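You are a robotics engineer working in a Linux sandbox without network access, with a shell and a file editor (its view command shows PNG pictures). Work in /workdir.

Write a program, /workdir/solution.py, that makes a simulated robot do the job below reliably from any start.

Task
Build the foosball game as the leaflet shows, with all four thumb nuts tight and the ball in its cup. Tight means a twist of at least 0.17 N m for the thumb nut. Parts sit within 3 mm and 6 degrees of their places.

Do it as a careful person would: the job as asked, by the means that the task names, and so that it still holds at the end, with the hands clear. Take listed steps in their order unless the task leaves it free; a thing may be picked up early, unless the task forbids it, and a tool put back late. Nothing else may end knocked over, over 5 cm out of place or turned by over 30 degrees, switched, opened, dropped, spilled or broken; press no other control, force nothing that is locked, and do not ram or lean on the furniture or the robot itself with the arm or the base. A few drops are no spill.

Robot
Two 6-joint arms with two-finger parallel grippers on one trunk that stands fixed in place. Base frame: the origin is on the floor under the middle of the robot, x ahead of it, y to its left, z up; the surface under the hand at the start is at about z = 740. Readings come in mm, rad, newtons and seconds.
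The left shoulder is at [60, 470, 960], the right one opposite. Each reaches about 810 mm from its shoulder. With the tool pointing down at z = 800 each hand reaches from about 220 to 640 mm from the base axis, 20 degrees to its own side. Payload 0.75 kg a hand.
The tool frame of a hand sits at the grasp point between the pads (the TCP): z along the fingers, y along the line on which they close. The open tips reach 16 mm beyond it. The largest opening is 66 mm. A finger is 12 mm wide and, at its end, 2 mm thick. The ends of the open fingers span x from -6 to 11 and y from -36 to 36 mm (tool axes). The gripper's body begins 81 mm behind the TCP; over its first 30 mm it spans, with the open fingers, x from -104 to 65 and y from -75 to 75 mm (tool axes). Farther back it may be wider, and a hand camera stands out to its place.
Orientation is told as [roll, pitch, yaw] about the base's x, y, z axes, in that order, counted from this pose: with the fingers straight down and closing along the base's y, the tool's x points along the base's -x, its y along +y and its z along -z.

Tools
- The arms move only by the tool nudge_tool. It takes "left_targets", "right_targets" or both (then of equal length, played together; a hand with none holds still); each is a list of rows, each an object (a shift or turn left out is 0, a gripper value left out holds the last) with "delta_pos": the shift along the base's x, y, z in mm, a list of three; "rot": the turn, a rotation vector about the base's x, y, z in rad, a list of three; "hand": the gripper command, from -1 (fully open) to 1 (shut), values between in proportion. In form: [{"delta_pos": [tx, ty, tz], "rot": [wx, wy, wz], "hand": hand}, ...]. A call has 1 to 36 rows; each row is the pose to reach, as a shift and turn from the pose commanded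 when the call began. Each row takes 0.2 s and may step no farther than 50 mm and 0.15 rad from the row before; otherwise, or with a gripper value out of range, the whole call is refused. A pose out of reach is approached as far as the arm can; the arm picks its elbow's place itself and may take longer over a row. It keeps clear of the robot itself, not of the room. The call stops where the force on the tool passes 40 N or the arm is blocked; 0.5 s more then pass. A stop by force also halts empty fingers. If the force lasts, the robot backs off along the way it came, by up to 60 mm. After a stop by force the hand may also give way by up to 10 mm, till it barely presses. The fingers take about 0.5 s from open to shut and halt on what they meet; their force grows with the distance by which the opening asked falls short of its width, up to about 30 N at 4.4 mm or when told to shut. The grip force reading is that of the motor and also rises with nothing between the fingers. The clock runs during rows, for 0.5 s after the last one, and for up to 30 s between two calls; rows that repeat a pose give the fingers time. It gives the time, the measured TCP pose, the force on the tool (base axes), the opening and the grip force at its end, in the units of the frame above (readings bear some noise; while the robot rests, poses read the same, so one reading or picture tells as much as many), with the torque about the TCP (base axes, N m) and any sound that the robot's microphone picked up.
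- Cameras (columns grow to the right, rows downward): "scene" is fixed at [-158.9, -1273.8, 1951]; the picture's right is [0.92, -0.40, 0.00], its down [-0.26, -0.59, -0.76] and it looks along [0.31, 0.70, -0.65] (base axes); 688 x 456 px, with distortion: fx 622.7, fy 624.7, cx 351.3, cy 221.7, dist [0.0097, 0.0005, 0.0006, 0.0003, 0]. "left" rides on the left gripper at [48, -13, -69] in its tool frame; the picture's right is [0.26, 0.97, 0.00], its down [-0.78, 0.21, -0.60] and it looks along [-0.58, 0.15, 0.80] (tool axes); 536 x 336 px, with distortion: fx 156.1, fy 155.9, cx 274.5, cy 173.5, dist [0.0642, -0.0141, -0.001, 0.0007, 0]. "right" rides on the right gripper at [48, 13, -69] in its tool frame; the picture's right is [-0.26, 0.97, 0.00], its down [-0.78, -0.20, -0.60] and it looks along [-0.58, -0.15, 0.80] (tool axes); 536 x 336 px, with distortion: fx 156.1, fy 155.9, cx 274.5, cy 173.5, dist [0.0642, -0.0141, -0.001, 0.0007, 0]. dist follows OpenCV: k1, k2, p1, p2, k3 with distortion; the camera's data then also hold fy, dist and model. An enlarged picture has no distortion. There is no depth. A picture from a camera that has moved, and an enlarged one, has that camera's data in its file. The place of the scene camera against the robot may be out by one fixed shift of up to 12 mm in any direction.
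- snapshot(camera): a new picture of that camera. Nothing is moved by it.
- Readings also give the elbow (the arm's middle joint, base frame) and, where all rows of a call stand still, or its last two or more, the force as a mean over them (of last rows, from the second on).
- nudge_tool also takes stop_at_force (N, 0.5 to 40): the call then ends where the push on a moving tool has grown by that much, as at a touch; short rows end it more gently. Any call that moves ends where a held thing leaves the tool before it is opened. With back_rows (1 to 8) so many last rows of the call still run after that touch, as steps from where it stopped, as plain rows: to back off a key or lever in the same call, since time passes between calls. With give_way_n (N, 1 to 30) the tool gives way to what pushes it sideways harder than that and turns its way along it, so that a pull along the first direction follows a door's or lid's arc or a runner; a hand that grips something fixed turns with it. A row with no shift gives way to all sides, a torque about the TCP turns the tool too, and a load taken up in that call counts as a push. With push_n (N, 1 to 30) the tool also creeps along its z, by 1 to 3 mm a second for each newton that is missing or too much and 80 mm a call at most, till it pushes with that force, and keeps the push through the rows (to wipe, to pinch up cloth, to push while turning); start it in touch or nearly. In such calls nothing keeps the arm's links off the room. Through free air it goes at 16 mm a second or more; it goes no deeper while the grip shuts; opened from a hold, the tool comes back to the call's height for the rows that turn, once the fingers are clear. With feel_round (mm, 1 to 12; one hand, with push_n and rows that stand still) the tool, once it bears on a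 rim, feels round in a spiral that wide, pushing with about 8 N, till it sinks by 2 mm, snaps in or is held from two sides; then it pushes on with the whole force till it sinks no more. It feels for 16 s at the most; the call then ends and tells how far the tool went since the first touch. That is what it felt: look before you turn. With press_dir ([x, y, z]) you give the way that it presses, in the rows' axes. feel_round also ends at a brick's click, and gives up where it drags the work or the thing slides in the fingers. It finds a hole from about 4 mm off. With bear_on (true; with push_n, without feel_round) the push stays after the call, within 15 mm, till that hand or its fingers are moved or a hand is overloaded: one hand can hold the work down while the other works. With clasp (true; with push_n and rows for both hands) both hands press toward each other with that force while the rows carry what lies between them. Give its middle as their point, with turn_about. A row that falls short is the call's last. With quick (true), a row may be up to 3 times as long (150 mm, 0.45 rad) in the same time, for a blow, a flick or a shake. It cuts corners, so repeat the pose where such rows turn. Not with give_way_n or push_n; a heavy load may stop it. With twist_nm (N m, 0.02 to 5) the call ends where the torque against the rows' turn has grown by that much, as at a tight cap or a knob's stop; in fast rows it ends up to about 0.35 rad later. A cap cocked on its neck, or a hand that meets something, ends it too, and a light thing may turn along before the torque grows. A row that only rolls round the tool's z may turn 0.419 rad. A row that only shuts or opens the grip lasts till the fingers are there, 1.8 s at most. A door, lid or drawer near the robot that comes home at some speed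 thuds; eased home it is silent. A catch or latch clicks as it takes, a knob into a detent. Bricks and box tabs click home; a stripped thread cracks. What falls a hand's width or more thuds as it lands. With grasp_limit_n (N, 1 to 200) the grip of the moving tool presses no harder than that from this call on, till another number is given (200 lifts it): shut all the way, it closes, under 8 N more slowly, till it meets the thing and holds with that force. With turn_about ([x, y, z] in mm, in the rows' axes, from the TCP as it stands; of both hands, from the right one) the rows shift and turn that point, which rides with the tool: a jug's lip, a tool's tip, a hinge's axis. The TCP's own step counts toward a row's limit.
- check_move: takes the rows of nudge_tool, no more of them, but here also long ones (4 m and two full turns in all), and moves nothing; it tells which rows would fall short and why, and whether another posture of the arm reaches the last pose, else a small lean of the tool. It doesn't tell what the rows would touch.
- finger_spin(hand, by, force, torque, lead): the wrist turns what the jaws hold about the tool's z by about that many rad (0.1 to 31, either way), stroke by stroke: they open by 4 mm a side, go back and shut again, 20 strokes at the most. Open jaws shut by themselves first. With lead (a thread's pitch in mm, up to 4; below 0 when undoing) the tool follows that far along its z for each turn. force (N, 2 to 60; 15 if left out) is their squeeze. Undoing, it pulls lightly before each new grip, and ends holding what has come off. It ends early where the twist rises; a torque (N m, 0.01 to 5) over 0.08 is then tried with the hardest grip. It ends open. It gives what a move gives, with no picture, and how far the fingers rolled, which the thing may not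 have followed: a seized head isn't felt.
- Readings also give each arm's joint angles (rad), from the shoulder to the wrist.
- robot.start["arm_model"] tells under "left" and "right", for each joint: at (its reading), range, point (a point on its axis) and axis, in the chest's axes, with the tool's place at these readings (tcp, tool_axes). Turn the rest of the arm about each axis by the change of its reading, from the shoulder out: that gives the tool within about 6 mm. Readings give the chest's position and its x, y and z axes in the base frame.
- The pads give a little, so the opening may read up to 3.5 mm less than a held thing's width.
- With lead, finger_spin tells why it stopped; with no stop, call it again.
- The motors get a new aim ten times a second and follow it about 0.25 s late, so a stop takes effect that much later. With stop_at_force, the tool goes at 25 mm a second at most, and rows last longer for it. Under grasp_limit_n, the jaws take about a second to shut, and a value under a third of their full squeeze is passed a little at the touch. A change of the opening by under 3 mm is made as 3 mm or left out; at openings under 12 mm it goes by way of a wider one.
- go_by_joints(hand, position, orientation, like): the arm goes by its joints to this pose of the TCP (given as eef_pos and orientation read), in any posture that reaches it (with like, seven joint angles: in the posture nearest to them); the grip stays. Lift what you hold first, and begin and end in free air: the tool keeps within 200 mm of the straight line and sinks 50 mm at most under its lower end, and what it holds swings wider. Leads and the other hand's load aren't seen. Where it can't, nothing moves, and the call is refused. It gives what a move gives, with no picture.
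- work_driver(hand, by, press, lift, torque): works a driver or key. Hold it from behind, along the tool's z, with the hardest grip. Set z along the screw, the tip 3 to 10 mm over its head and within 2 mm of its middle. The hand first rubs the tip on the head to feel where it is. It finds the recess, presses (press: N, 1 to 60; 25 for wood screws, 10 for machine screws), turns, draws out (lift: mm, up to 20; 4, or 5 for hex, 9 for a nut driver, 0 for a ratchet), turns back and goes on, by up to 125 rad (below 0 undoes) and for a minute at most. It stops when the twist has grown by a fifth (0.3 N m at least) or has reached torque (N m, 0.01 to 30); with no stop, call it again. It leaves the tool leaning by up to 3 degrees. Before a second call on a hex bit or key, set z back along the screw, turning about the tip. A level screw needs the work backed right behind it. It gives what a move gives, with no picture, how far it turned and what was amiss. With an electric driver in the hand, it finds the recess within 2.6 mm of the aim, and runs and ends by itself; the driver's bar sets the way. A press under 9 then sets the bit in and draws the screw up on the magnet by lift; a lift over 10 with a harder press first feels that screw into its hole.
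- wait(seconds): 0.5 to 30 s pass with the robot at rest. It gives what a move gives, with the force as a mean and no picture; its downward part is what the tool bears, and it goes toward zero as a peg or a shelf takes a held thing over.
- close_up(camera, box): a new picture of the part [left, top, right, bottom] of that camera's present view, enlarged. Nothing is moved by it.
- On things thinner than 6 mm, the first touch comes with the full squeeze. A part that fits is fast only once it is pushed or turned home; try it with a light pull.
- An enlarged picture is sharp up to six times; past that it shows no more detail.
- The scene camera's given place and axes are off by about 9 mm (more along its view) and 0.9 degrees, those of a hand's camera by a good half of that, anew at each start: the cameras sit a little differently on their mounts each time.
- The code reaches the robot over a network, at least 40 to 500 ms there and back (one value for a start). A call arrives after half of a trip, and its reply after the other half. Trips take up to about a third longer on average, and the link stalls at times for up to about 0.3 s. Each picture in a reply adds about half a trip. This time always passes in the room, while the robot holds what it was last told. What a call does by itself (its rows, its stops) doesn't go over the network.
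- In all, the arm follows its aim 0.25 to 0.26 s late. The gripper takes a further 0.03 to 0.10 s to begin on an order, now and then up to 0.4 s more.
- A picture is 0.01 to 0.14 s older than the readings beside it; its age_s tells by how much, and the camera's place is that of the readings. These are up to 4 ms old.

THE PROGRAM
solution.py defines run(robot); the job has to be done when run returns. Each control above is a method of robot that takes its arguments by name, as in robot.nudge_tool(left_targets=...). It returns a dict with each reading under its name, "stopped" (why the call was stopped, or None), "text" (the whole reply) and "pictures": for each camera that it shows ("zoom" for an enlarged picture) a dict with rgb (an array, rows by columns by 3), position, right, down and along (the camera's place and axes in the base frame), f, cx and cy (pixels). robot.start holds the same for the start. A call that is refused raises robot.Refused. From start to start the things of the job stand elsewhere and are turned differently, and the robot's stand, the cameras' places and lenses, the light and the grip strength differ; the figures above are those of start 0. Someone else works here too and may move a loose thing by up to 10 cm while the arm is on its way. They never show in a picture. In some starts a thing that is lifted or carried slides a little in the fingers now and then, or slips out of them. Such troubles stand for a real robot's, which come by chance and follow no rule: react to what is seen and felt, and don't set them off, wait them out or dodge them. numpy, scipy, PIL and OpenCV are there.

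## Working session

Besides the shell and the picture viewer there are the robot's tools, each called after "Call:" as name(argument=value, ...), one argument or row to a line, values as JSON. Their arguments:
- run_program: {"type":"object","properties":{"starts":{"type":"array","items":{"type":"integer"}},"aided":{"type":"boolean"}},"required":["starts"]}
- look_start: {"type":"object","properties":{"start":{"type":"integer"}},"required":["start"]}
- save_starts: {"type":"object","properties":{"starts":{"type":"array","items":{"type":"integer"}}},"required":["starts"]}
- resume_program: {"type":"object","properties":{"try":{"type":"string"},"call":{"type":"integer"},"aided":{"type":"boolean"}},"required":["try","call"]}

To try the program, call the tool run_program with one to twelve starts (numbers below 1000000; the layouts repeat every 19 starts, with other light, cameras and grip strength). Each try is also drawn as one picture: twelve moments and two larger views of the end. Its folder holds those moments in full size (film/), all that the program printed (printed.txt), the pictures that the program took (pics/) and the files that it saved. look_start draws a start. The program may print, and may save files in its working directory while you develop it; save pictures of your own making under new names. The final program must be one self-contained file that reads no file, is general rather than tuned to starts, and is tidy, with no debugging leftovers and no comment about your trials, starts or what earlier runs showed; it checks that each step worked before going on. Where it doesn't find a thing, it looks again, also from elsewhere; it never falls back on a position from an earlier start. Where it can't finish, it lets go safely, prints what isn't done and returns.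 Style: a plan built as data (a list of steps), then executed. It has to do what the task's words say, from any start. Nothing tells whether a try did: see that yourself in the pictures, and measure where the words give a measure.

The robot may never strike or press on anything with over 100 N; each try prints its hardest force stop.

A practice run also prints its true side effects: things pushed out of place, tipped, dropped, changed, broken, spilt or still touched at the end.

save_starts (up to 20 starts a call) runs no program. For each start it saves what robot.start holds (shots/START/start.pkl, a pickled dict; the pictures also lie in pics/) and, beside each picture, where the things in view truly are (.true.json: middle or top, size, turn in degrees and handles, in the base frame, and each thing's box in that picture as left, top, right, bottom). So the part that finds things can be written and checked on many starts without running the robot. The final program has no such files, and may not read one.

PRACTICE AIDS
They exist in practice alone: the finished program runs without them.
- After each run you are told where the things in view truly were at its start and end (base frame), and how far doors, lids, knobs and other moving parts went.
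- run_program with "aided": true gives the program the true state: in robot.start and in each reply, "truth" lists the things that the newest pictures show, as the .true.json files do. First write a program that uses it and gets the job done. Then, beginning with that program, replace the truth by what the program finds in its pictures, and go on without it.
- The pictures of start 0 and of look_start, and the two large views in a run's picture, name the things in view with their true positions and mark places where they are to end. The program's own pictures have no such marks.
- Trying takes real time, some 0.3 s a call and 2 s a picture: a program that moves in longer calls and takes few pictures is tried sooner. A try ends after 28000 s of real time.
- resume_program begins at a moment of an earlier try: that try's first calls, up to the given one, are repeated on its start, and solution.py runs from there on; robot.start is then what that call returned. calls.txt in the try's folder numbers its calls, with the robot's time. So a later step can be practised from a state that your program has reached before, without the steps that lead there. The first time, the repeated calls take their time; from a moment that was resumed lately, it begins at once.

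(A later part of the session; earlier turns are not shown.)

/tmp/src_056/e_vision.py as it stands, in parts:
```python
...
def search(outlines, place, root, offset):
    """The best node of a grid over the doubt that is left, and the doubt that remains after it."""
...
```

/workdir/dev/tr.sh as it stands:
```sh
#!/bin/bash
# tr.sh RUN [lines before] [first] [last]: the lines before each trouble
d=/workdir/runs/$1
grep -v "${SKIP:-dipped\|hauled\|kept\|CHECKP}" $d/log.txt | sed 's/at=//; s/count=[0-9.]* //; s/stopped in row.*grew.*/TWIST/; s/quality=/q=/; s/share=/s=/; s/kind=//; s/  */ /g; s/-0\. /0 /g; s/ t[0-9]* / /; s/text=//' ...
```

```bash
cd /workdir; cat > dev/goalstat.py <<'E'
import re,sys,glob
KIND=sys.argv[2] if len(sys.argv)>2 else 'goal'
for d in sorted(sum((glob.glob('/workdir/runs/%s_start*'%p) for p in sys.argv[1].split(',')),[])):
    L=open(d+'/log.txt').read().split('\n'); cur=[]; kind=None; tl='?'
    for l in L:
        f=lambda k:[float(x) for x in re.search(k+r'=\[(.*?)\]',l).group(1).split()]
        m=re.search(r'#\d+ (.*?) share=(\S+).* t(\d+)\)',l)
        if m and m.group(1)!='cabinet' and not m.group(1).startswith('reviewed'): kind=m.group(1); sh=float(m.group(2)); tl=m.group(3); rid=re.search(r'#(\d+)',l).group(1)
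        if ' leg ' in l: cur=[]
        if ' dip ' in l: tried=f('tried')
        if ' seen ' in l and KIND in kind:
            o=f('offset'); cur.append('#%s(%.1f,%.1f)>(%.1f,%.1f,%.1f)h%.1f t%s'%(rid,*tried[:2],*o[:2],o[2]*57.3,float(re.search(r'height=(\S+)',l).group(1)),tl))
        if (' seated ' in l or ' trouble ' in l) and cur:
            m=re.search(r'\[\[(.*?)\]\]',l)
            print(d.split('/')[-1].replace('_start','/'),'n%d'%len(cur),' | '.join(cur[-4:]),'=>',(m.group(1).replace('], [','/').replace(', ',',')+' s%.2f'%sh if m else l.split('text=')[1])); cur=[]
E
python3 dev/goalstat.py 056,049 | cut -c1-260
```

```text
049/34 n2 #45(1.1,-0.3)>(1.1,0.3,-0.0)h-5.1 t0 | #47(-0.8,-0.2)>(-0.3,1.8,0.0)h-3.3 t1 => -0.6,-0.6,-0.4/-0.6,-0.4,-0.7 s0.76
049/34 n3 #64(0.1,-0.0)>(0.6,0.5,-0.0)h0.1 t1 | #66(-0.1,-0.6)>(-0.6,-0.5,0.6)h-4.9 t1 | #68(-2.7,-0.6)>(-2.2,-2.5,-0.0)h-1.8 t1 => -0.2,-0.3,-0.8/-0.2,0.7,-0.6 s0.79
049/35 n2 #59(-0.3,0.0)>(1.8,0.6,-0.0)h-5.5 t0 | #61(0.2,0.2)>(-0.5,0.3,-0.6)h-5.5 t0 => -0.3,-0.4,-0.4/-0.3,-0.4,-0.8 s0.80
049/35 n2 #82(0.1,-0.3)>(0.1,-1.8,0.0)h0.5 t1 | #84(2.7,0.2)>(3.2,-0.9,0.6)h-3.0 t6 => the goal would not go in
049/35 n2 #102(0.8,-0.1)>(0.2,-0.1,-0.0)h-4.9 t0 | #104(0.5,-0.5)>(0.3,0.6,-0.0)h-3.3 t0 => -0.4,0.5,-0.4/-0.4,0.4,-1.0 s0.79
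049/36 n2 #52(0.4,0.9)>(0.4,-0.7,-0.0)h-4.9 t0 | #54(0.5,-0.6)>(0.6,-0.3,-0.0)h-5.8 t0 => -0.1,0.1,-0.3/-0.1,0.3,-0.0 s0.74
049/36 n2 #112(-0.7,-0.6)>(-0.4,-0.7,-0.6)h-4.6 t0 | #114(0.4,0.3)>(0.0,0.5,0.0)h-3.6 t0 => 0.1,-0.5,-0.5/0.1,-0.2,-0.8 s0.79
049/37 n2 #68(-0.8,-0.5)>(-0.7,-0.4,-0.0)h-3.1 t1 | #70(0.1,0.1)>(-1.7,-0.6,-0.6)h-3.2 t0 => -0.6,-0.5,0.1/-0.6,-0.4,-0.2 s0.77
049/37 n2 #111(0.2,-0.7)>(-1.3,-0.6,-0.0)h-3.6 t0 | #113(0.2,-0.4)>(-0.8,-0.6,0.0)h-4.4 t0 => -0.5,-0.4,-0.0/-0.5,-0.6,-0.3 s0.86
049/38 n2 #43(-1.5,0.2)>(-1.1,1.0,0.0)h-5.9 t0 | #45(0.2,-0.1)>(0.0,1.6,0.0)h-3.0 t0 => -0.2,-0.8,-0.5/-0.2,-0.6,-0.9 s0.79
049/38 n2 #88(-0.0,0.1)>(-1.2,0.7,0.0)h-5.2 t0 | #90(0.0,-0.5)>(-0.2,1.0,-0.0)h-4.1 t0 => -0.9,-0.4,0.1/-0.9,-0.5,-0.3 s0.79
049/39 n2 #80(-1.1,0.3)>(-0.5,0.3,0.0)h-5.4 t0 | #82(0.3,-0.2)>(-0.5,-0.8,-0.6)h-4.0 t1 => -0.4,-0.5,-0.1/-0.4,-0.5,-0.4 s0.78
049/39 n2 #99(0.3,-0.6)>(-0.0,-1.2,-0.0)h-3.9 t0 | #101(-0.6,-0.1)>(-1.3,-0.3,-0.0)h-4.5 t0 => -0.4,0.3,-0.4/-0.4,0.1,-0.1 s0.70
049/40 n2 #49(-2.8,0.5)>(-2.0,-2.5,-0.0)h-2.5 t1 | #51(-0.3,-0.7)>(0.7,-1.0,0.0)h-3.5 t1 => 0.9,0.9,-0.2/0.9,1.3,0.3 s0.77
049/40 n2 #69(1.2,0.3)>(-0.3,-0.9,0.0)h-5.0 t1 | #71(0.6,0.1)>(-1.0,-0.6,-0.6)h-3.2 t0 => -0.8,0.9,-0.3/-0.8,1.0,-0.4 s0.80
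049/41 n2 #53(0.8,0.3)>(0.9,-0.7,0.0)h-4.7 t1 | #55(-0.8,-0.2)>(-0.2,-0.1,0.0)h-4.1 t0 => -0.2,-0.5,0.1/-0.2,-0.4,-0.3 s0.73
049/41 n2 #93(-0.2,0.7)>(-0.8,1.0,-0.0)h-4.5 t0 | #95(0.1,0.4)>(-0.5,-0.1,-0.0)h-3.8 t0 => -0.4,0.6,0.2/-0.4,0.7,0.0 s0.76
049/43 n2 #47(0.9,-0.7)>(0.8,-0.5,0.0)h-5.4 t0 | #49(0.6,0.5)>(-0.6,0.4,-0.6)h-5.3 t0 => 0.1,0.4,-0.3/0.1,-0.1,-0.3 s0.74
049/43 n3 #81(-1.1,-0.0)>(0.1,0.7,-0.6)h-4.6 t0 | #83(0.2,0.6)>(1.8,0.6,0.0)h1.3 t1 | #85(0.5,0.3)>(-0.9,0.9,-0.0)h-5.1 t1 => -0.6,0.6,-0.3/-0.7,-0.2,-0.4 s0.70
049/45 n2 #41(0.2,0.4)>(-0.2,-0.8,-0.0)h-4.7 t0 | #43(0.3,-0.7)>(-0.9,-0.1,0.0)h-3.0 t1 => -0.2,-1.0,-0.4/-0.2,-0.6,-0.7 s0.79
049/46 n2 #56(0.6,-0.4)>(0.8,-1.2,0.0)h-4.5 t0 | #58(-0.2,0.1)>(-0.7,0.4,-0.0)h-3.6 t1 => 0.4,-0.3,-0.5/0.4,-0.3,0.2 s0.83
049/46 n2 #75(-0.1,0.1)>(0.7,-0.4,-0.0)h-3.3 t0 | #77(-0.6,-0.2)>(0.1,-0.6,-0.6)h-3.5 t1 => 0.5,1.7,-0.1/0.5,2.0,0.2 s0.72
049/49 n2 #38(0.4,0.6)>(0.7,0.1,-0.0)h-3.0 t0 | #40(0.2,0.1)>(0.7,0.2,-0.6)h-4.4 t0 => 1.3,0.5,-0.8/1.2,0.8,-0.3 s0.78
049/49 n2 #81(-0.0,-0.2)>(0.1,-0.9,-0.0)h-3.6 t1 | #83(-0.5,0.0)>(-0.8,-1.6,-0.6)h-4.8 t1 => 0.2,0.1,-0.6/0.2,1.2,-0.2 s0.75
056/45 n2 #43(-0.6,0.6)>(-1.0,-0.8,-0.0)h-3.2 t1 | #45(0.1,-0.6)>(-0.0,-0.3,0.0)h-5.1 t1 => 0.4,0.3,-0.8/0.4,0.3,-0.3 s0.79
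056/45 n2 #70(-0.5,-0.7)>(0.1,-0.3,0.6)h-4.6 t1 | #72(-0.1,0.2)>(-0.2,-0.9,0.0)h-3.4 t1 => -0.5,-0.0,-0.4/-0.5,-0.6,-1.1 s0.69
056/50 n2 #62(-2.2,-0.5)>(-0.7,-0.6,-0.0)h-6.3 t0 | #64(-0.2,0.3)>(-0.5,-1.2,-0.0)h-2.9 t0 => -0.5,-0.3,0.7/-0.5,-0.8,0.1 s0.75
056/50 n2 #90(0.1,0.1)>(0.8,-0.0,-0.6)h-4.5 t0 | #92(0.8,-0.1)>(-0.1,0.3,-0.0)h-5.6 t0 => -0.3,-0.5,-0.4/-0.3,-0.4,-0.9 s0.82
056/51 n2 #46(-0.7,-0.2)>(-0.3,-0.2,0.0)h-4.6 t0 | #48(0.1,-0.1)>(-0.8,-0.5,-0.0)h-4.2 t0 => 0.2,0.2,-0.3/0.2,0.1,-0.5 s0.77
056/51 n4 #66(0.3,-0.3)>(-0.6,0.9,-0.0)h-1.1 t1 | #68(-0.3,-0.7)>(0.3,0.8,0.0)h-1.1 t1 | #70(1.0,0.1)>(1.1,0.9,0.0)h-2.2 t1 | #72(-0.6,-0.5)>(-0.2,2.5,0.6)h-2.2 t2 => -0.8,-1.1,3.4/-1.0,-0.4,0.6 s0.53
056/51 n8 #99(0.4,-1.0)>(1.0,0.4,-0.6)h0.2 t1 | #101(-0.1,-0.7)>(0.2,0.5,0.0)h0.1 t1 | #103(0.2,-1.1)>(0.8,-0.4,0.0)h0.0 t0 | #105(-0.1,-2.0)>(0.4,-2.5,0.0)h-3.2 t0 => the goal would not go in
056/51 n3 #123(-1.2,-0.3)>(-0.6,0.5,0.0)h-1.5 t0 | #125(0.4,-0.5)>(-0.7,-0.1,-0.0)h-4.1 t0 | #127(-0.3,0.1)>(-1.4,0.2,0.0)h-5.1 t1 => -0.6,0.5,-0.0/-0.6,0.1,-0.6 s0.81
056/52 n2 #50(-1.8,0.1)>(-1.1,0.7,-0.0)h-5.2 t0 | #52(-0.2,0.1)>(-0.1,0.7,-0.6)h-3.3 t0 => -0.2,0.7,-0.5/-0.2,0.4,-0.7 s0.69
056/52 n2 #89(0.5,0.2)>(0.3,0.2,0.0)h-4.5 t0 | #91(0.1,0.6)>(0.0,0.5,0.6)h-3.9 t0 => -0.4,-0.1,-0.3/-0.4,-0.0,-0.8 s0.78
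056/53 n2 #44(-0.0,0.4)>(0.4,0.3,-0.0)h-4.5 t0 | #46(0.3,0.2)>(0.6,0.7,0.6)h-2.6 t1 => -0.1,-0.4,-0.6/-0.1,-0.1,-1.0 s0.79
056/53 n2 #65(-2.2,0.7)>(-3.4,-1.1,0.6)h-4.0 t4 | #67(-0.7,0.6)>(-1.9,-1.1,-0.0)h-3.1 t0 => -4.1,0.5,4.3/-4.3,0.1,0.0 s0.76
056/53 n16 #110(-0.8,-1.6)>(-0.4,-1.9,0.6)h0.2 t0 | #112(-0.2,-1.0)>(0.1,-1.1,0.0)h-4.4 t1 | #114(1.6,-0.8)>(1.3,0.1,-0.0)h2.3 t1 | #116(-0.2,0.6)>(-0.2,-1.8,-0.6)h-3.9 t2 => -0.2,0.6,-0.7/-0.2,0.5,-0.7 s0.82
056/53 n2 #293(-1.4,0.8)>(0.4,-0.0,0.6)h-5.1 t1 | #295(-0.4,0.5)>(-0.3,0.1,-0.0)h-3.1 t0 => -0.2,0.2,-0.8/-0.2,0.5,-1.2 s0.84
056/54 n3 #71(0.0,-0.4)>(0.5,-1.8,-0.0)h1.0 t0 | #73(0.4,-0.6)>(1.7,0.5,0.0)h-4.6 t0 | #75(-0.2,0.7)>(-0.0,-0.0,0.0)h-5.2 t0 => -0.0,-0.7,-0.9/-0.0,-0.9,-0.5 s0.68
056/54 n3 #95(0.5,-0.2)>(0.2,-0.0,0.0)h0.4 t1 | #97(0.5,-0.6)>(0.2,-0.3,0.0)h0.4 t0 | #99(1.7,1.0)>(0.6,2.6,-0.6)h-2.0 t1 => the right hand is held up
056/54 n2 #115(1.2,-0.5)>(1.1,-0.2,0.0)h-3.3 t0 | #117(0.4,-0.4)>(-0.7,-0.1,0.6)h-3.5 t1 => -0.9,-0.6,-0.1/-0.9,-0.4,-1.0 s0.78
056/55 n2 #75(-0.4,-0.4)>(-0.1,-0.1,-0.0)h-4.4 t0 | #77(-0.3,0.0)>(0.9,-0.1,-0.0)h-4.2 t0 => -0.3,0.2,-0.2/-0.3,-0.3,-0.7 s0.77
056/55 n2 #99(1.2,-0.1)>(-0.1,-0.4,-0.0)h-4.0 t0 | #101(0.2,-0.4)>(0.4,0.1,-0.6)h-3.0 t0 => -0.9,0.2,-0.2/-1.0,0.4,-0.8 s0.78
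056/56 n2 #64(1.4,0.5)>(0.5,-0.0,-0.0)h-3.2 t0 | #66(0.0,0.6)>(-0.4,1.0,0.0)h-4.6 t1 => -0.4,-0.6,-0.4/-0.4,-0.5,-0.7 s0.80
056/56 n2 #87(-0.2,-0.1)>(-0.4,-0.7,-0.0)h-4.0 t0 | #89(-0.6,-0.2)>(-0.7,-0.5,-0.0)h-4.1 t0 => 0.4,-0.9,-0.5/0.4,-0.7,0.0 s0.80
056/57 n2 #48(-1.1,0.7)>(-0.2,-0.3,-0.0)h-2.8 t1 | #50(0.5,-0.1)>(0.9,1.4,0.0)h-2.1 t0 => -0.3,0.0,-0.6/-0.3,0.3,-0.7 s0.82
056/57 n2 #67(0.2,0.5)>(-1.0,0.8,0.0)h-4.3 t0 | #69(-0.5,0.6)>(-2.2,1.8,-0.0)h-3.8 t1 => -3.5,0.1,4.0/-3.8,0.1,-0.6 s0.82
056/57 n2 #94(0.4,-0.3)>(-0.3,-1.1,0.0)h-4.0 t1 | #96(-0.3,0.6)>(-1.4,-1.4,0.0)h-2.8 t0 => 0.5,-0.0,-0.9/0.5,0.3,-0.5 s0.85
056/58 n2 #43(1.1,0.7)>(2.4,1.4,-0.0)h-4.6 t0 | #45(-0.1,-0.1)>(0.5,2.0,-0.0)h-4.0 t1 => -0.7,-0.9,-0.5/-0.7,-1.0,-0.9 s0.81
056/58 n2 #83(0.7,0.8)>(0.8,0.3,0.0)h-5.5 t0 | #85(0.4,-0.8)>(-0.5,-0.1,0.0)h-2.8 t0 => -0.7,0.3,0.1/-0.7,0.1,-0.1 s0.81
056/61 n2 #54(-1.3,-0.6)>(-1.2,-0.8,-0.0)h-3.9 t0 | #56(-0.0,-0.6)>(-0.5,0.2,0.0)h-5.3 t1 => -0.5,-0.1,0.2/-0.5,-0.3,0.0 s0.76
056/61 n2 #79(0.1,0.4)>(0.2,-1.0,-0.6)h-4.8 t1 | #81(-0.3,-0.2)>(-0.8,-0.3,-0.0)h-3.0 t0 => -0.6,0.7,0.1/-0.6,0.6,-0.4 s0.80
056/63 n2 #48(-1.4,0.1)>(-0.8,-0.7,-0.6)h-4.0 t1 | #51(0.7,-0.4)>(-0.3,-0.6,0.0)h-5.7 t1 => -0.3,-0.6,-0.4/-0.3,-0.8,-0.9 s0.70
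056/63 n5 #70(0.5,-0.6)>(0.4,-0.7,-0.0)h0.2 t1 | #72(0.3,-0.5)>(0.7,-0.8,0.0)h0.6 t1 | #74(-0.1,-0.1)>(0.1,-0.3,0.0)h0.4 t0 | #76(0.5,0.2)>(-0.1,-1.6,0.0)h-3.0 t1 => 0.1,-0.1,-0.9/0.1,0.9,-0.6 s0.75
```

```bash
cd /workdir; for r in 049 056; do echo == $r; cat runs/${r}_start*/printed.txt | grep ': ' | grep -v '^left\|^off' | sed 's/^.*: //' | sort | uniq -c | sort -rn; done; for k in rod rail bar; do python3 dev/goalstat.py 056,049 $k | awk -F'=>' '{ if ($2 ~ /the /) print $0 }' | cut -c1-250; done; python3 dev/goalstat.py 056,049 rail | grep -o 'h-[0-9.]* t[0-9]* =>' | sed 's/ t.*//' | sort | tr '\n' ' '; echo;  python3 dev/goalstat.py 056,049 bar | grep -o 'h-[0-9.]* t[0-9]* =>' | sed 's/ t.*//' | sort | tr '\n' ' '; echo;  python3 dev/goalstat.py 056,049 rod | grep -o 'h-[0-9.]* t[0-9]* =>' | sed 's/ t.*//' | sort | tr '\n' ' '
```

```text
== 049
      7 the goal is not where it was
      6 the cabinet is not where it was
      5 no hand can bring a goal to its seat
      3 the rail is not as it was
      1 the right hand is not near its aim
      1 the rail is not where it was
      1 the rail is not in its seat
      1 the rail can't be seated as it is held
      1 the goal would not go in
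      1 the force on the tool passed its limit at 44 N
      1 the force on the tool passed its limit 
      1 the blue score bar does not get nearer to its seat
      1 the blue keeper rod is not in its seat
      1 the ball is not where it was
      1 the arm was blocked (hand on something outsid
      1 no hand can bring a rail to its seat
== 056
      9 no hand can bring a ball to its seat
      6 no hand can bring a thumb nut to its seat
      4 the thumb nut is not where it was
      3 the held thing left the tool
      3 the goal is not in its seat
      2 the thumb nut would not go in
      2 the thumb nut is not as it was
      2 the red keeper rod can't be brought to the middle
      2 the goal is not as it was
      2 the ball can't be seated as it is held
      1 the thumb nut is not in its seat
      1 the right hand is held up
      1 the rail would not go in
      1 the rail is not in its seat
      1 the rail does not sit in the fingers as it should
      1 the rail can't be seated as it is held
      1 the nut does not get tight
      1 the goal would not go in
      1 the goal has left its seat
      1 the blue score bar does not get nearer to its seat
      1 the ball would not go in
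      1 the ball does not sit in the fingers as it should
      1 no hand can bring a rail to its seat
056/57 n28 #264(0.6,1.1)>(0.5,0.7,-1.7)h-0.3 t0 | #266(0.6,1.6)>(0.2,0.5,0.0)h0.5 t1 | #268(-0.7,0.6)>(-2.2,-0.3,0.6)h0.9 t1 | #270(0.3,1.8)>(-0.1,1.1,0.6)h0.3 t1 => the rail would not go in
h-1.7 h-1.7 h-1.9 h-1.9 h-2.1 h-2.4 h-2.4 h-2.4 h-2.5 h-2.6 h-2.6 h-2.6 h-2.7 h-2.7 h-2.8 h-2.9 h-3.2 h-3.3 h-3.4 h-3.5 h-3.6 h-3.6 h-3.6 h-3.6 h-3.7 h-3.8 h-3.8 h-3.9 h-4.1 h-4.1 h-4.2 h-4.3 h-4.3 h-4.4 h-4.5 h-4.6 h-4.7 h-4.9 h-5.0 h-5.0 h-5.1 h-5.2 h-5.2 h-5.3 h-5.4 h-5.5 h-5.8 h-7.2 
h-1.8 h-2.0 h-2.0 h-2.1 h-2.3 h-2.3 h-2.4 h-2.4 h-2.5 h-2.5 h-2.7 h-2.8 h-2.8 h-3.1 h-3.3 h-3.5 h-3.5 h-3.5 h-3.7 h-3.7 h-3.9 h-3.9 h-4.0 h-4.0 h-4.1 h-4.1 h-4.2 h-4.2 h-4.4 h-4.5 h-4.7 h-4.7 h-4.7 h-5.0 h-5.0 h-5.2 h-5.3 h-5.5 h-5.6 h-5.8 h-5.8 h-6.4 h-6.6 h-7.5 
h-1.7 h-1.7 h-1.7 h-1.8 h-1.8 h-2.0 h-2.2 h-2.2 h-2.2 h-2.3 h-2.5 h-2.5 h-2.5 h-2.6 h-2.6 h-2.7 h-2.8 h-2.8 h-2.8 h-2.8 h-2.8 h-2.9 h-2.9 h-3.0 h-3.0 h-3.1 h-3.1 h-3.1 h-3.2 h-3.2 h-3.2 h-3.3 h-3.3 h-3.3 h-3.3 h-3.3 h-3.4 h-3.4 h-3.4 h-3.5 h-3.5 h-3.5 h-3.6 h-3.6 h-3.6 h-3.8 h-3.8 h-3.8 h-3.8 h-3.8 h-3.9 h-3.9 h-3.9 h-3.9 h-3.9 h-4.0 h-4.0 h-4.1 h-4.1 h-4.2 h-4.2 h-4.2 h-4.3 h-4.3 h-4.3 h-4.4 h-4.4 h-4.4 h-4.4 h-4.5 h-4.5 h-4.5 h-4.5 h-4.6 h-4.6 h-4.6 h-4.6 h-4.6 h-4.6 h-4.7 h-4.7 h-4.7 h-4.8 h-4.8 h-4.8 h-4.9 h-4.9 h-4.9 h-5.1 h-5.2 h-5.5 h-5.7 h-6.8 
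```

```bash
cd /workdir; W=170 dev/tr.sh 056_start45 14 1 2;  W=170 dev/tr.sh 056_start54 8 2 4; W=170 dev/tr.sh 056_start50 8 2 2
```

```text
c1302 reviewed blue keeper rod s=0.64 shows=True
c1302 reviewed rail s=0.61 shows=True
c1302 reviewed rail s=0.80 shows=True
c1302 reviewed blue score bar s=0.66 shows=True
c1302 reviewed red score bar s=0.74 shows=True
c1307 #363 refound ball q=0.62 (530.0,-370.1,758.0|-8 t1)
c1307 leg arm=right cost=2.19 last=True start=(529.4,-374.3,769.0|82 t8) end=(257.2,-64.4,824.9|6 t9)
c1311 #364 ball s=0.71 weakest=0.68 (529.4,-371.7,756.1|-8 t1)
c1314 close in miss=[-0.3 0.69 -0.67]
c1316 shut opening=16.20 miss=[ 0.28 -0.21 -0.21 1.17 -0.9 0.38]
c1319 #365 ball s=0.63 weakest=0.67 (529.1,-372.0,782.7|-97 t1)
c1323 #366 ball s=0.45 weakest=0.51 (261.9,-64.7,851.9|-173 t1)
c1323 #367 ball s=0.58 weakest=0.64 (255.3,-62.2,827.6|-173 t1)
c1323 #368 cabinet s=0.91 (359.0,-53.3,739.9|-84 t0)
c1323 trouble the ball can't be seated as it is held
--
c1342 #373 refound ball q=0.77 (211.2,-32.0,745.0|-8 t1)
c1342 series total=25.60 series=[]
c1344 #374 cabinet s=0.93 (359.9,-52.5,738.5|-84 t0)
c1344 reviewed goal s=0.91 shows=True
c1344 reviewed goal s=0.79 shows=True
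c1344 reviewed red keeper rod s=0.66 shows=True
c1344 reviewed red forward rod s=0.61 shows=True
c1344 reviewed blue forward rod s=0.76 shows=True
c1344 reviewed blue keeper rod s=0.68 shows=True
c1344 reviewed rail s=0.68 shows=True
c1344 reviewed rail s=0.87 shows=True
c1344 reviewed blue score bar s=0.73 shows=True
c1344 reviewed red score bar s=0.79 shows=True
c1348 #376 refound ball q=0.74 (211.7,-31.6,744.9|-9 t1)
c1348 trouble no hand can bring a ball to its seat
--
c289 #97 goal s=0.73 weakest=0.68 (430.0,9.5,820.2|-90 t0)
c289 #98 cabinet s=0.88 (429.6,161.7,738.4|-90 t0)
c289 seen height=0.37 offset=[ 0.22 -0.27 0. ]
c290 dip aim=[ 0.62 0.72 0 ] tried=[ 1.66 1.04 0 ] height=3.73
c291 peck height=-2.25 offset=[ 0.86 2.76 -0.01]
c293 #99 goal s=0.70 weakest=0.65 (432.8,9.0,818.0|-90 t1)
c293 #100 cabinet s=0.87 (429.4,161.6,738.6|-90 t0)
c293 seen height=-2.01 offset=[ 0.6 2.63 -0.01]
c297 trouble the right hand is held up
--
c1539 close in miss=[-0.46 0.76 0.02]
c1541 shut opening=16.40 miss=[-0.02 -0.11 -0.05 -0.45 0.59 -0.77]
c1544 #438 ball s=0.96 weakest=0.93 (354.6,-97.4,769.5|-45 t0)
c1547 #439 ball s=0.46 weakest=0.54 (340.0,146.1,850.4|-0 t0)
c1547 #440 ball s=0.49 weakest=0.50 (340.7,147.3,860.1|-1 t0)
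c1547 #441 cabinet s=0.94 (436.7,147.4,738.9|-91 t0)
c1550 #442 ball s=0.41 weakest=0.52 (337.9,148.0,826.4|-1 t0)
c1550 #443 ball s=0.38 weakest=0.43 (338.6,146.0,808.9|-1 t1)
c1550 trouble the ball does not sit in the fingers as it should
--
c1576 #449 ball s=0.85 weakest=0.85 (368.3,334.5,748.4|-106 t0)
c1579 close in miss=[1.79 1.37 0.17]
c1580 close in miss=[ 0.1 0.27 -0.48]
c1582 shut opening=16.40 miss=[-0.27 0.05 0.23 -0.12 -0.15 -1.77]
c1585 #450 ball s=0.84 weakest=0.81 (366.9,332.1,771.4|74 t0)
c1588 #451 ball s=0.52 weakest=0.55 (327.2,149.2,856.8|179 t0)
c1588 #452 ball s=0.50 weakest=0.52 (326.9,149.1,857.2|179 t0)
c1588 #453 cabinet s=0.75 (435.9,147.2,740.0|-91 t0)
c1588 trouble the ball can't be seated as it is held
--
c1561 #453 cabinet s=0.79 (431.8,199.7,740.0|88 t0)
c1564 #454 ball s=0.86 weakest=0.88 (531.7,197.0,829.4|178 t0)
c1564 #455 cabinet s=0.74 (431.6,199.7,739.5|88 t0)
c1566 dip aim=[0. 0. 0.] tried=[-3.81 -0.1 0.01] height=5.44
c1567 dip aim=[0. 0. 0.] tried=[-3.21 -1.08 0.01] height=6.46
c1568 dip aim=[0. 0. 0.] tried=[-3.53 -2.18 0.01] height=5.21
c1569 dip aim=[0. 0. 0.] tried=[-2.95 -3.41 0 ] height=6.90
c1570 dip aim=[0. 0. 0.] tried=[-4.66 -3.99 0.01] height=3.07
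c1570 trouble the ball would not go in
--
```

```bash
cd /workdir; python3 dev/show.py 056_start45 365,366,367,056_start54:442,056_start54:451,056_start50:454
```

```text
(no output)
```

View /tmp/m.png

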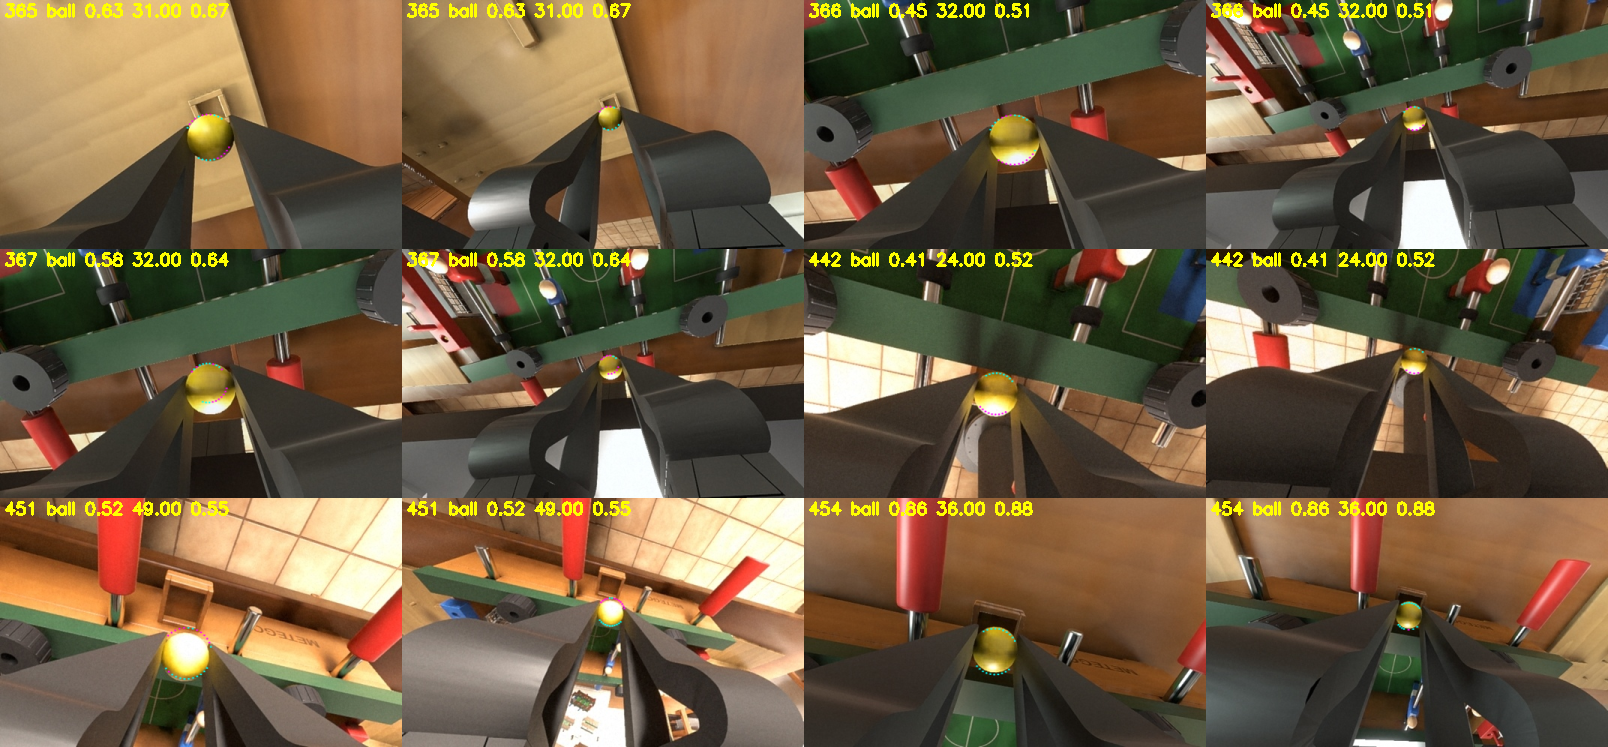

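```bash
cd /workdir; cat src/j_table.py; grep -n "creep\|slid \|trouble" runs/056_start58/log.txt | cut -c1-150 | tail -70 | awk '{$1="";$2="";print}' | tr '\n' ';'
```

```text
# ---------------------------------------------------------------- what stands where

CELL, MAP_ORIGIN, MAP_SIZE = 2.0, np.array([60.0, -800.0]), np.array([480, 800])
STAND_FRONT, STAND_TOP = 175.0, 825.0
NO_BORDERS = ((1, 0, STAND_FRONT),)


@functools.lru_cache(maxsize=80)
def stamp(shape, packed_pose):
    """The cells of the map under a body, and its heights there."""
    place = np.frombuffer(packed_pose).reshape(4, 4)
    corners = (apply(place, shape.corners)[:, :2] - MAP_ORIGIN) / CELL
    low = np.clip(corners.min(0).astype(int), 0, MAP_SIZE - 1)
    high = np.clip(corners.max(0).astype(int) + 2, low + 1, MAP_SIZE)
    heights = from_above(shape, place, grid(*map(np.arange, low, high)) * CELL + MAP_ORIGIN)[0]
    return tuple(map(slice, low, high)), heights.reshape(high - low).astype(np.float32)


def inset(borders, x, y):
    """How far points are within the table's borders, each of which is a normal and an offset."""
    return functools.reduce(np.minimum, (a * x + b * y - offset for a, b, offset in borders))


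class Relief:
    """The height of the highest thing over each spot."""

    def __init__(self, bodies, borders=NO_BORDERS):
        heights = np.full(MAP_SIZE, TABLE, np.float32)
        xs, ys = (low + CELL * np.arange(size, dtype=np.float32) for low, size in zip(MAP_ORIGIN, MAP_SIZE))
        heights[inset(borders, xs[:, None], ys) < 0] = 0
        heights[xs < STAND_FRONT] = STAND_TOP
        for shape, place in bodies:
            cells, tops = stamp(shape, place.tobytes())
            heights[cells] = np.maximum(heights[cells], tops)
        self.layers = {0: heights}

    def layer(self, margin):
        """The greatest height within a margin of each spot; with a margin below 0, the least."""
        if margin not in self.layers:
            disc = cv2.getStructuringElement(cv2.MORPH_ELLIPSE, (2 * int(abs(margin) / CELL) + 1,) * 2)
            self.layers[margin] = (cv2.dilate if margin > 0 else cv2.erode)(self.layers[0], disc)
        return self.layers[margin]

    def under(self, points, margin=0):
        x, y = np.moveaxis(np.clip((points[..., :2] - MAP_ORIGIN) / CELL + 0.5, 0, MAP_SIZE - 1).astype(int), -1, 0)
        return self.layer(margin)[x, y]

    def gap(self, points, margin=0):
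        """How high the lowest of each set of points is over what lies under it."""
        return (points[..., 2] - self.under(points, margin)).min(-1)


class Table:
    """All that is known to be on the table, and its borders."""

    def __init__(self, cabinet):
        self.cabinet, self.borders = Thing(FRAME, cabinet), NO_BORDERS
        self.fixtures, self.loose, self.seated, self.phantoms = [], [], {}, []

    @property
    def assembly(self):
        return [self.cabinet, *self.seated.values()]

    def bodies(self, *without):
        return [thing.body for thing in self.assembly + self.fixtures + self.loose if thing not in without]

    def masks(self):
        """The leaflet's pictures must not be taken for parts."""
        return [thing.body for thing in self.fixtures if thing.kind is LEAFLET]

    def relief(self, *without):
        return Relief(self.bodies(*without), self.borders)

    def bears(self, points):
        return inset(self.borders, points[..., 0], points[..., 1]) > 0

    def odds(self, kind, centre, radius):
        """The odds for a thing to rest at points within a radius; they are less where one was looked for in vain."""
        relief, overhang = self.relief(*self.loose), 100 * (kind.shape.reach > 30)

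        def at(points):
            lowest, highest, level = relief.under(points, -12), relief.under(points, 16), points[..., 2]
            odds = 1.0 * within(centre, radius)(points) * self.bears(points) * (level > lowest - 18) * (level < highest + 30 + overhang)
            for thing in self.phantoms:
                odds = odds * np.where(within(thing.middle, 20 * (thing.kind is kind))(points), 0.8, 1)
            return odds

        return at

    def sunken(self, thing):
        """How deep a thing seems to be in the table or the tray, where it cannot be."""
        corners = apply(thing.pose, thing.kind.shape.corners)
        lowest = corners[corners[:, 2] < corners[:, 2].min() + 1.5]
        ground = min(np.median(self.relief(*self.loose).under(lowest)), TABLE + BOARD)
        return max(0.0, ground - lowest[:, 2].min())

    def inside(self):
        """The loose things that lie in or on the cabinet."""
        local = inverse(self.cabinet.pose)
        return [t for t in self.loose if (np.abs(apply(local, t.middle) - (0, 0, 100)) < (147, 85, 75)).all()]

    def move_cabinet(self, place):
        change = place @ np.linalg.inv(self.cabinet.pose)
        for thing in self.assembly + self.inside():
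            thing.pose = change @ thing.pose


# ---------------------------------------------------------------- the gripper's bulk

def finger_points():
    """Points on both shut fingers, tips first."""
    points = []
    for z in (16, 12, 7, 0, -8, -18, -30, -44, -60, -76):
        share = min((16 - z) / 60, 1)
        xs = np.linspace(-2.5 - 20 * share, 8 + 14 * share, 3 + int(3 * share))
        points += [(x, s * (0.1 + y), z) for x in xs for y in (4.7 * share, 1.7 + 23.3 * share) for s in SIDES]
    return np.array(points)


FINGER_POINTS, TIP_POINTS = finger_points(), 12
BODY_POINTS = np.vstack([
    grid(np.linspace(-25, 25, 4), np.linspace(-75, 75, 10), [-75]), grid((38, 52, 66), (-36, -12, 12, 36), (-65, -92)),
    grid(np.linspace(-110, -50, 5), (-25, 0, 25), [-89]), grid([-110], (-25, 0, 25), (-112, -135)),
    grid((-40, 0, 40), (-40, 0, 40), (-135, -180, -230))])
GRAZE = 8.0
PAD, CAMERA = np.array([2.7, 0.0, 16.0]), np.array([48.0, 0.0, -69.0])


def carried(tools, points):
    """Points in the tool's frame (one set, or a set for each), at each of these tool poses."""
    return points @ np.swapaxes(tools[..., :3, :3], -1, -2) + tools[..., None, :3, 3]


def opened(openings):
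    return FINGER_POINTS + np.sign(FINGER_POINTS * EY) * np.asarray(openings, float)[..., None, None] / 2


BULK = np.vstack([opened(OPEN)[::3], opened(OPEN)[:TIP_POINTS], BODY_POINTS])


def cramped(tools):
    """Whether the hand would be so near the robot's own stand that it isn't let go there."""
    near = tools[..., 0, 3] < STAND_FRONT + 260
    bulk = carried(tools[near], BULK)
    near[near] = ((bulk[..., 0] < STAND_FRONT + 14) & (bulk[..., 2] < STAND_TOP + 12)).any(-1)
    return near


def snags(relief, tools, openings):
    """What it costs that the gripper comes near other things at these poses; inf where it would strike them."""
    fingers = carried(tools, opened(openings))
    cost = sum(price * (relief.gap(fingers, margin) < 0.3) for margin, price in ((0, GRAZE), (2, 1.8), (4, 0.6), (8, 0.25)))
    strikes = (relief.gap(fingers[:, :TIP_POINTS]) < 0.3) | (relief.gap(fingers) < -14)
    return np.where(strikes | (relief.gap(carried(tools, BODY_POINTS), 8) < 2), np.inf, cost)


def roomiest(arm, tools, relief):
    """The first of these poses that the open hand reaches well clear of everything; else the best of them."""
    tools = np.array([arm.within_reach(tool) for tool in tools])
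    return tools[np.argmax(np.minimum(relief.gap(carried(tools, BULK), 8), 6) + np.minimum(arm.room(tools), 0) - 50 * cramped(tools))]


def beside(arm, tool, distance, relief):
    """A pose at one side of this one, from which a second look tells how far away things are."""
    sides = sorted(SIDES, key=lambda side: -min(arm.room(tool @ pose(EY * side * distance)), 20))
    return roomiest(arm, [shifted(tool @ pose(EY * side * distance), EZ * rise) for rise in (5, 25, 45) for side in sides], relief)


def route(arm, goal, relief, load=np.zeros((0, 3))):
    """Readings along a way to a tool pose: straight up, across no higher than needed, to a halt, and straight down."""
    start, bulk = arm.tool, np.vstack([BULK, opened(0)[:TIP_POINTS], load])

    def column(tool, level, pull):
        heights = np.linspace(0, max(0.0, level - tool[2, 3]), int(max(0.0, level - tool[2, 3]) / 25) + 2)
        return [arm.within_reach(shifted(tool, EZ * h), pull * (h == heights[-1])) for h in heights[1:]]

    for pull, rise in itertools.product((0, 90), range(0, 260, 25)):
        level = min(start[2, 3], goal[2, 3]) + rise
        up, down = column(start, level, pull), column(goal, level, pull)
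        across = arm.arc(up[-1], down[-1])
        tools = [up[-1]] + [arm.tool_at(read) for read in across]
        tools = np.array(tools + [between(a, b, 0.5) for a, b in zip(tools, tools[1:])])
        if relief.gap(carried(tools, bulk), 16).min() > 16 + 0.05 * np.abs(load).max(initial=0):
            rising, sinking = ([arm.reading_for(tool) for tool in part] for part in (up, down[-2::-1] + [goal]))
            before = (rising + across)[-2]
            braking = [before + (across[-1] - before) * share for share in (0.55, 0.85, 1, 1)]
            return rising + across[:-1] + braking + sinking
    raise Trouble(f"there is no free way for the {arm.side} arm")


def viewpoint(arm, points, distance, directions, relief, bodies=()):
    """The cost of the best tool pose from which the camera sees these points along one of the directions, and the pose.

    Earlier directions are preferred. The fingers hide the lower part of the picture.
    """
    target, best = points.mean(0), (np.inf, None)
    for rank, direction in enumerate(unit(directions)):
        eye = target - distance * direction
        rays = unit(points - eye)
        hidden = (cast(bodies, eye, rays)[0] < np.linalg.norm(points - eye, axis=1) - 25).mean()
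        cameras = pose(eye, swing(EZ, direction)) @ spins(24) @ pose(rotation=turn(-EX * 30 * DEG))
        tools = cameras @ inverse(arm.mount)
        x, y, z = np.moveaxis(rays @ cameras[:, :3, :3], -1, 0)
        missed = ((np.abs(x) > 1.6 * z) | (y < -1.07 * z) | (y > -0.2 * z)).mean(1)
        swung = np.abs(arm.link.angles(tools)[:, 5] - arm.read[5])
        costs = 0.1 * rank + 3 * missed + 3 * hidden + 0.02 * swung
        costs[(arm.room(tools) < 4) | (relief.gap(carried(tools, BULK), 16) < 20)] = np.inf
        if costs.min() < best[0]:
            best = costs.min(), tools[costs.argmin()]
    return best
  slid left=5.25;  slid left=5.24;  slid left=5.25;  slid left=5.17;  slid left=4.96;  slid left=-1.76;  slid left=-1.70;  slid left=-1.70;  slid left=-1.72;  slid left=-1.70;  slid left=-1.72;  slid left=-1.72;  creep creep=[ 1.96 -0.02 -0.08];  slid left=-1.96;  slid left=-1.93;  slid left=-1.87;  slid left=-1.91;  slid left=-2.00;  slid left=-1.94;  slid left=-1.87;  slid left=-1.84;  slid left=-1.61;  slid left=4.29;  slid left=4.35;  slid left=4.35;  creep creep=[-4.27 -0.11 0.02];  slid left=4.27;  slid left=4.25;  slid left=4.24;  slid left=4.22;  slid left=-2.44;  slid left=-2.43;  slid left=-2.44;  slid left=-2.44;  slid left=-2.44;  slid left=-2.38;  slid left=-2.33;  slid left=-2.34;  creep creep=[ 2.59 -0.63 -0.05];  trouble text=the red keeper rod can't be brought to the middle;  creep creep=[ 2.46 -0.61 -0.02];  slid left=-2.46;  slid left=-2.48;  slid left=-2.48;  slid left=-2.51;  slid left=-2.48;  slid left=-2.58;  slid left=2.36;  slid left=2.41;  slid left=2.39;  slid left=2.41;  slid left=2.43;  slid left=2.40;  creep creep=[-2.54 -0.54 0.02];  slid left=2.54;  slid left=2.51;  slid left=2.49;  slid left=2.48;  slid left=2.40;  slid left=2.34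;  slid left=-5.42;  slid left=-5.51;  slid left=-5.49;  slid left=-5.43;  slid left=-5.43;  slid left=-0.69;  creep creep=[ 0.72 -0.75 -0.03];  creep creep=[1.27 0.43 0.05];  creep creep=[-0.64 -0.29 0.18];  creep creep=[ 0.08 -0.62 0.15];
```

```bash
cd /workdir; grep -n "does not get tight" runs/056_start58/log.txt; awk '/nut height|stroke|wring|trouble/' runs/056_start58/log.txt | awk '/does not get tight/{print NR}' ; awk '/ nut height|stroke|wring|trouble/' runs/056_start58/log.txt | grep -B400 -A14 "does not get tight" | sed -E 's/^c[0-9]+ t[0-9]+ //; s/miss=\[.*\] //; s/wring twist=//; s/ opening=/@/; s/ moment=.*//; s/stroke stopped=/S/; s/ angle=/ a/' | tail -250 | tr '\n' ';' | sed 's/nut height/\nh/g' | tail -26 | cut -c1-330
```

```text
1018:c1328 t2327 trouble text=the nut does not get tight
202
h=4.93@22.70;SFalse a2.80;
h=4.38@22.70;SFalse a2.80;
h=3.62@22.90;SFalse a2.79;
h=2.59@23.00;SFalse a2.79;
h=1.86@23.00;SFalse a2.79;
h=1.02@22.70;0.060@22.70;0.050@22.70;0.080@22.70;0.020@22.70;0.070@22.70;0.040@22.70;0.070@22.70;0.070@22.70;0.12@22.70;0.030@22.70;0.080@22.70;0.090@22.70;0.020@22.70;0.040@22.70;0.030@22.70;0.000@22.70;
h=0.16@21.90;0.060@21.80;-0.020@21.60;0.000@21.60;0.020@21.60;0.10@21.60;0.020@21.60;0.060@21.60;0.040@21.40;0.080@21.40;0.070@21.40;0.11@21.40;0.29@21.40;0.36@21.40;0.49@21.60;
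h=5.57@22.70;SFalse a2.79;
h=5.23@21.40;SFalse a2.79;
h=4.36@21.40;SFalse a2.79;
h=3.41@21.40;SFalse a2.78;
h=2.46@21.80;SFalse a2.79;
h=1.57@21.80;0.090@21.60;0.000@21.60;0.060@21.40;0.010@21.40;0.070@21.40;0.060@21.40;0.010@21.40;0.030@21.40;0.040@21.40;0.040@21.40;-0.010@21.40;0.030@21.40;0.000@21.40;-0.010@21.40;0.010@21.40;0.010@21.40;
h=0.75@21.60;-0.050@21.60;0.010@21.40;0.010@21.40;0.020@21.40;0.010@21.40;0.030@21.40;0.040@21.40;0.010@21.40;0.050@21.40;0.010@21.40;0.050@21.40;0.060@21.40;-0.010@21.40;0.010@21.40;0.17@21.40;0.23@21.40;0.27@21.40;0.31@21.90;
h=0.021@22.10;0.070@22.60;0.25@21.30;0.090@20.20;
h=-0.14@21.90;0.070@22.20;0.11@20.30;
h=-0.005@21.90;0.090@22.60;0.22@21.30;0.11@20.20;
h=-0.092@21.80;0.030@22.10;0.14@20.30;
h=-0.10@21.90;0.000@22.20;0.18@20.30;
h=-0.008@21.80;0.13@22.40;0.18@20.30;
h=-0.054@21.90;0.16@22.40;0.15@21.60;0.33@21.10;0.22@21.10;0.12@20.20;
h=-0.050@21.90;0.12@22.60;0.23@21.30;0.050@20.20;
h=-0.13@21.90;0.040@22.40;0.12@20.30;
h=-0.074@21.90;0.080@22.40;0.11@20.30;
h=-0.14@22.10;0.080@22.40;0.14@20.60;trouble text=the nut does not get tight;
h=-0.31@21.60;0.37@22.60;0.25@22.70;trouble text=the red keeper rod can't be brought to the middle;trouble text=the red keeper rod can't be brought to the middle;
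```

```bash
cd /workdir; W=160 dev/tr.sh 056_start57 9 2 4; W=160 dev/tr.sh 056_start63 10 1 1
```

```text
c320 reviewed goal s=0.91 shows=True
c320 reviewed goal s=0.87 shows=True
c324 #103 refound red forward rod q=0.78 (391.8,277.4,797.2|0 t0)
c324 leg arm=left cost=0.090 last=True start=(375.0,277.4,805.2|0 t0) end=(351.1,57.4,821.7|-118 t0)
c329 #105 red forward rod s=0.78 weakest=0.75 (392.3,277.6,798.3|0 t0)
c332 close in miss=[0.15 0.17 2.19]
c334 shut opening=6.80 miss=[-0.08 -0.16 -0.05 2.36 -0.11 1.17]
c337 #106 red forward rod s=0.73 weakest=0.70 (392.9,275.7,825.4|-1 t3)
c338 reply stopped=stopped in row 5 (left hand): the held thing left the tool; the commanded pose is now the measured one sound=None
c339 trouble the left arm was stopped: stopped in row 5 (left hand): the held thing left the tool; the commanded pose is now the measured one
--
c520 #168 rail s=0.97 weakest=0.98 (398.6,-288.3,756.1|0 t2)
c520 #170 rail s=0.90 weakest=0.90 (466.4,-195.2,742.5|2 t15)
c520 leg arm=right cost=0.85 last=True start=(421.9,-287.8,771.0|0 t2) end=(357.2,-54.5,837.0|-28 t0)
c525 #171 rail s=0.95 weakest=0.93 (398.3,-288.5,756.9|-0 t7)
c528 close in miss=[ 0.24 -0.7 -1.3 ]
c530 shut opening=17.10 miss=[ 0.24 -0.07 0.15 1.94 1.2 -2.28]
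c533 #172 rail s=0.76 weakest=0.71 (399.7,-286.5,784.2|180 t8)
c536 #173 rail s=0.66 weakest=0.61 (336.1,-44.9,864.5|152 t1)
c536 #174 cabinet s=0.84 (375.0,25.6,740.0|152 t0)
c536 trouble the rail can't be seated as it is held
--
c592 seated miss=[[-0.9, 0.5, 0.4], [-0.9, 0.9, 0.7]]
c592 series total=30.80 series=[[1, 30, 4], [6, 240, 6], [6, 270, 2]]
c595 #196 cabinet s=0.90 (374.6,25.3,740.0|152 t0)
c598 close in miss=[ 0.42 -0.12 0.62]
c600 pin opening=5.20
c604 pull pin=1 shift=[25.98 15. 0. ] gone=[26.31 13.89 -0.85] opening=5.20 to=(391.7,36.6,740.0|157 t0)
c605 #197 cabinet s=0.82 (389.7,33.3,739.8|158 t0)
c605 series total=27.09 series=[[1, 30, 2], [6, 240, 6], [6, 270, 2]]
c607 reply stopped=stopped in row 2 (right hand): the held thing left the tool; the commanded pose is now the measured one sound=None
c608 trouble the right arm was stopped: stopped in row 2 (right hand): the held thing left the tool; the commanded pose is now the measured one
--
c447 reviewed red keeper rod s=0.62 shows=True
c447 reviewed red forward rod s=0.67 shows=True
c447 reviewed blue forward rod s=0.67 shows=True
c447 reviewed blue keeper rod s=0.63 shows=True
c447 reviewed rail s=0.70 shows=True
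c451 #157 rail s=0.90 weakest=0.88 (424.4,-194.9,753.3|-1 t14)
c451 #159 thumb nut s=0.80 weakest=0.80 (296.0,-284.1,744.5|14 t3)
c451 #161 thumb nut s=0.86 weakest=0.87 (360.5,-336.7,744.1|6 t2)
c451 #163 refound thumb nut q=0.030 (274.0,-351.2,746.6|-69 t20)
c451 #165 refound blue score bar q=0.47 (526.3,-344.7,760.3|-6 t14)
c451 trouble no hand can bring a rail to its seat
--
```

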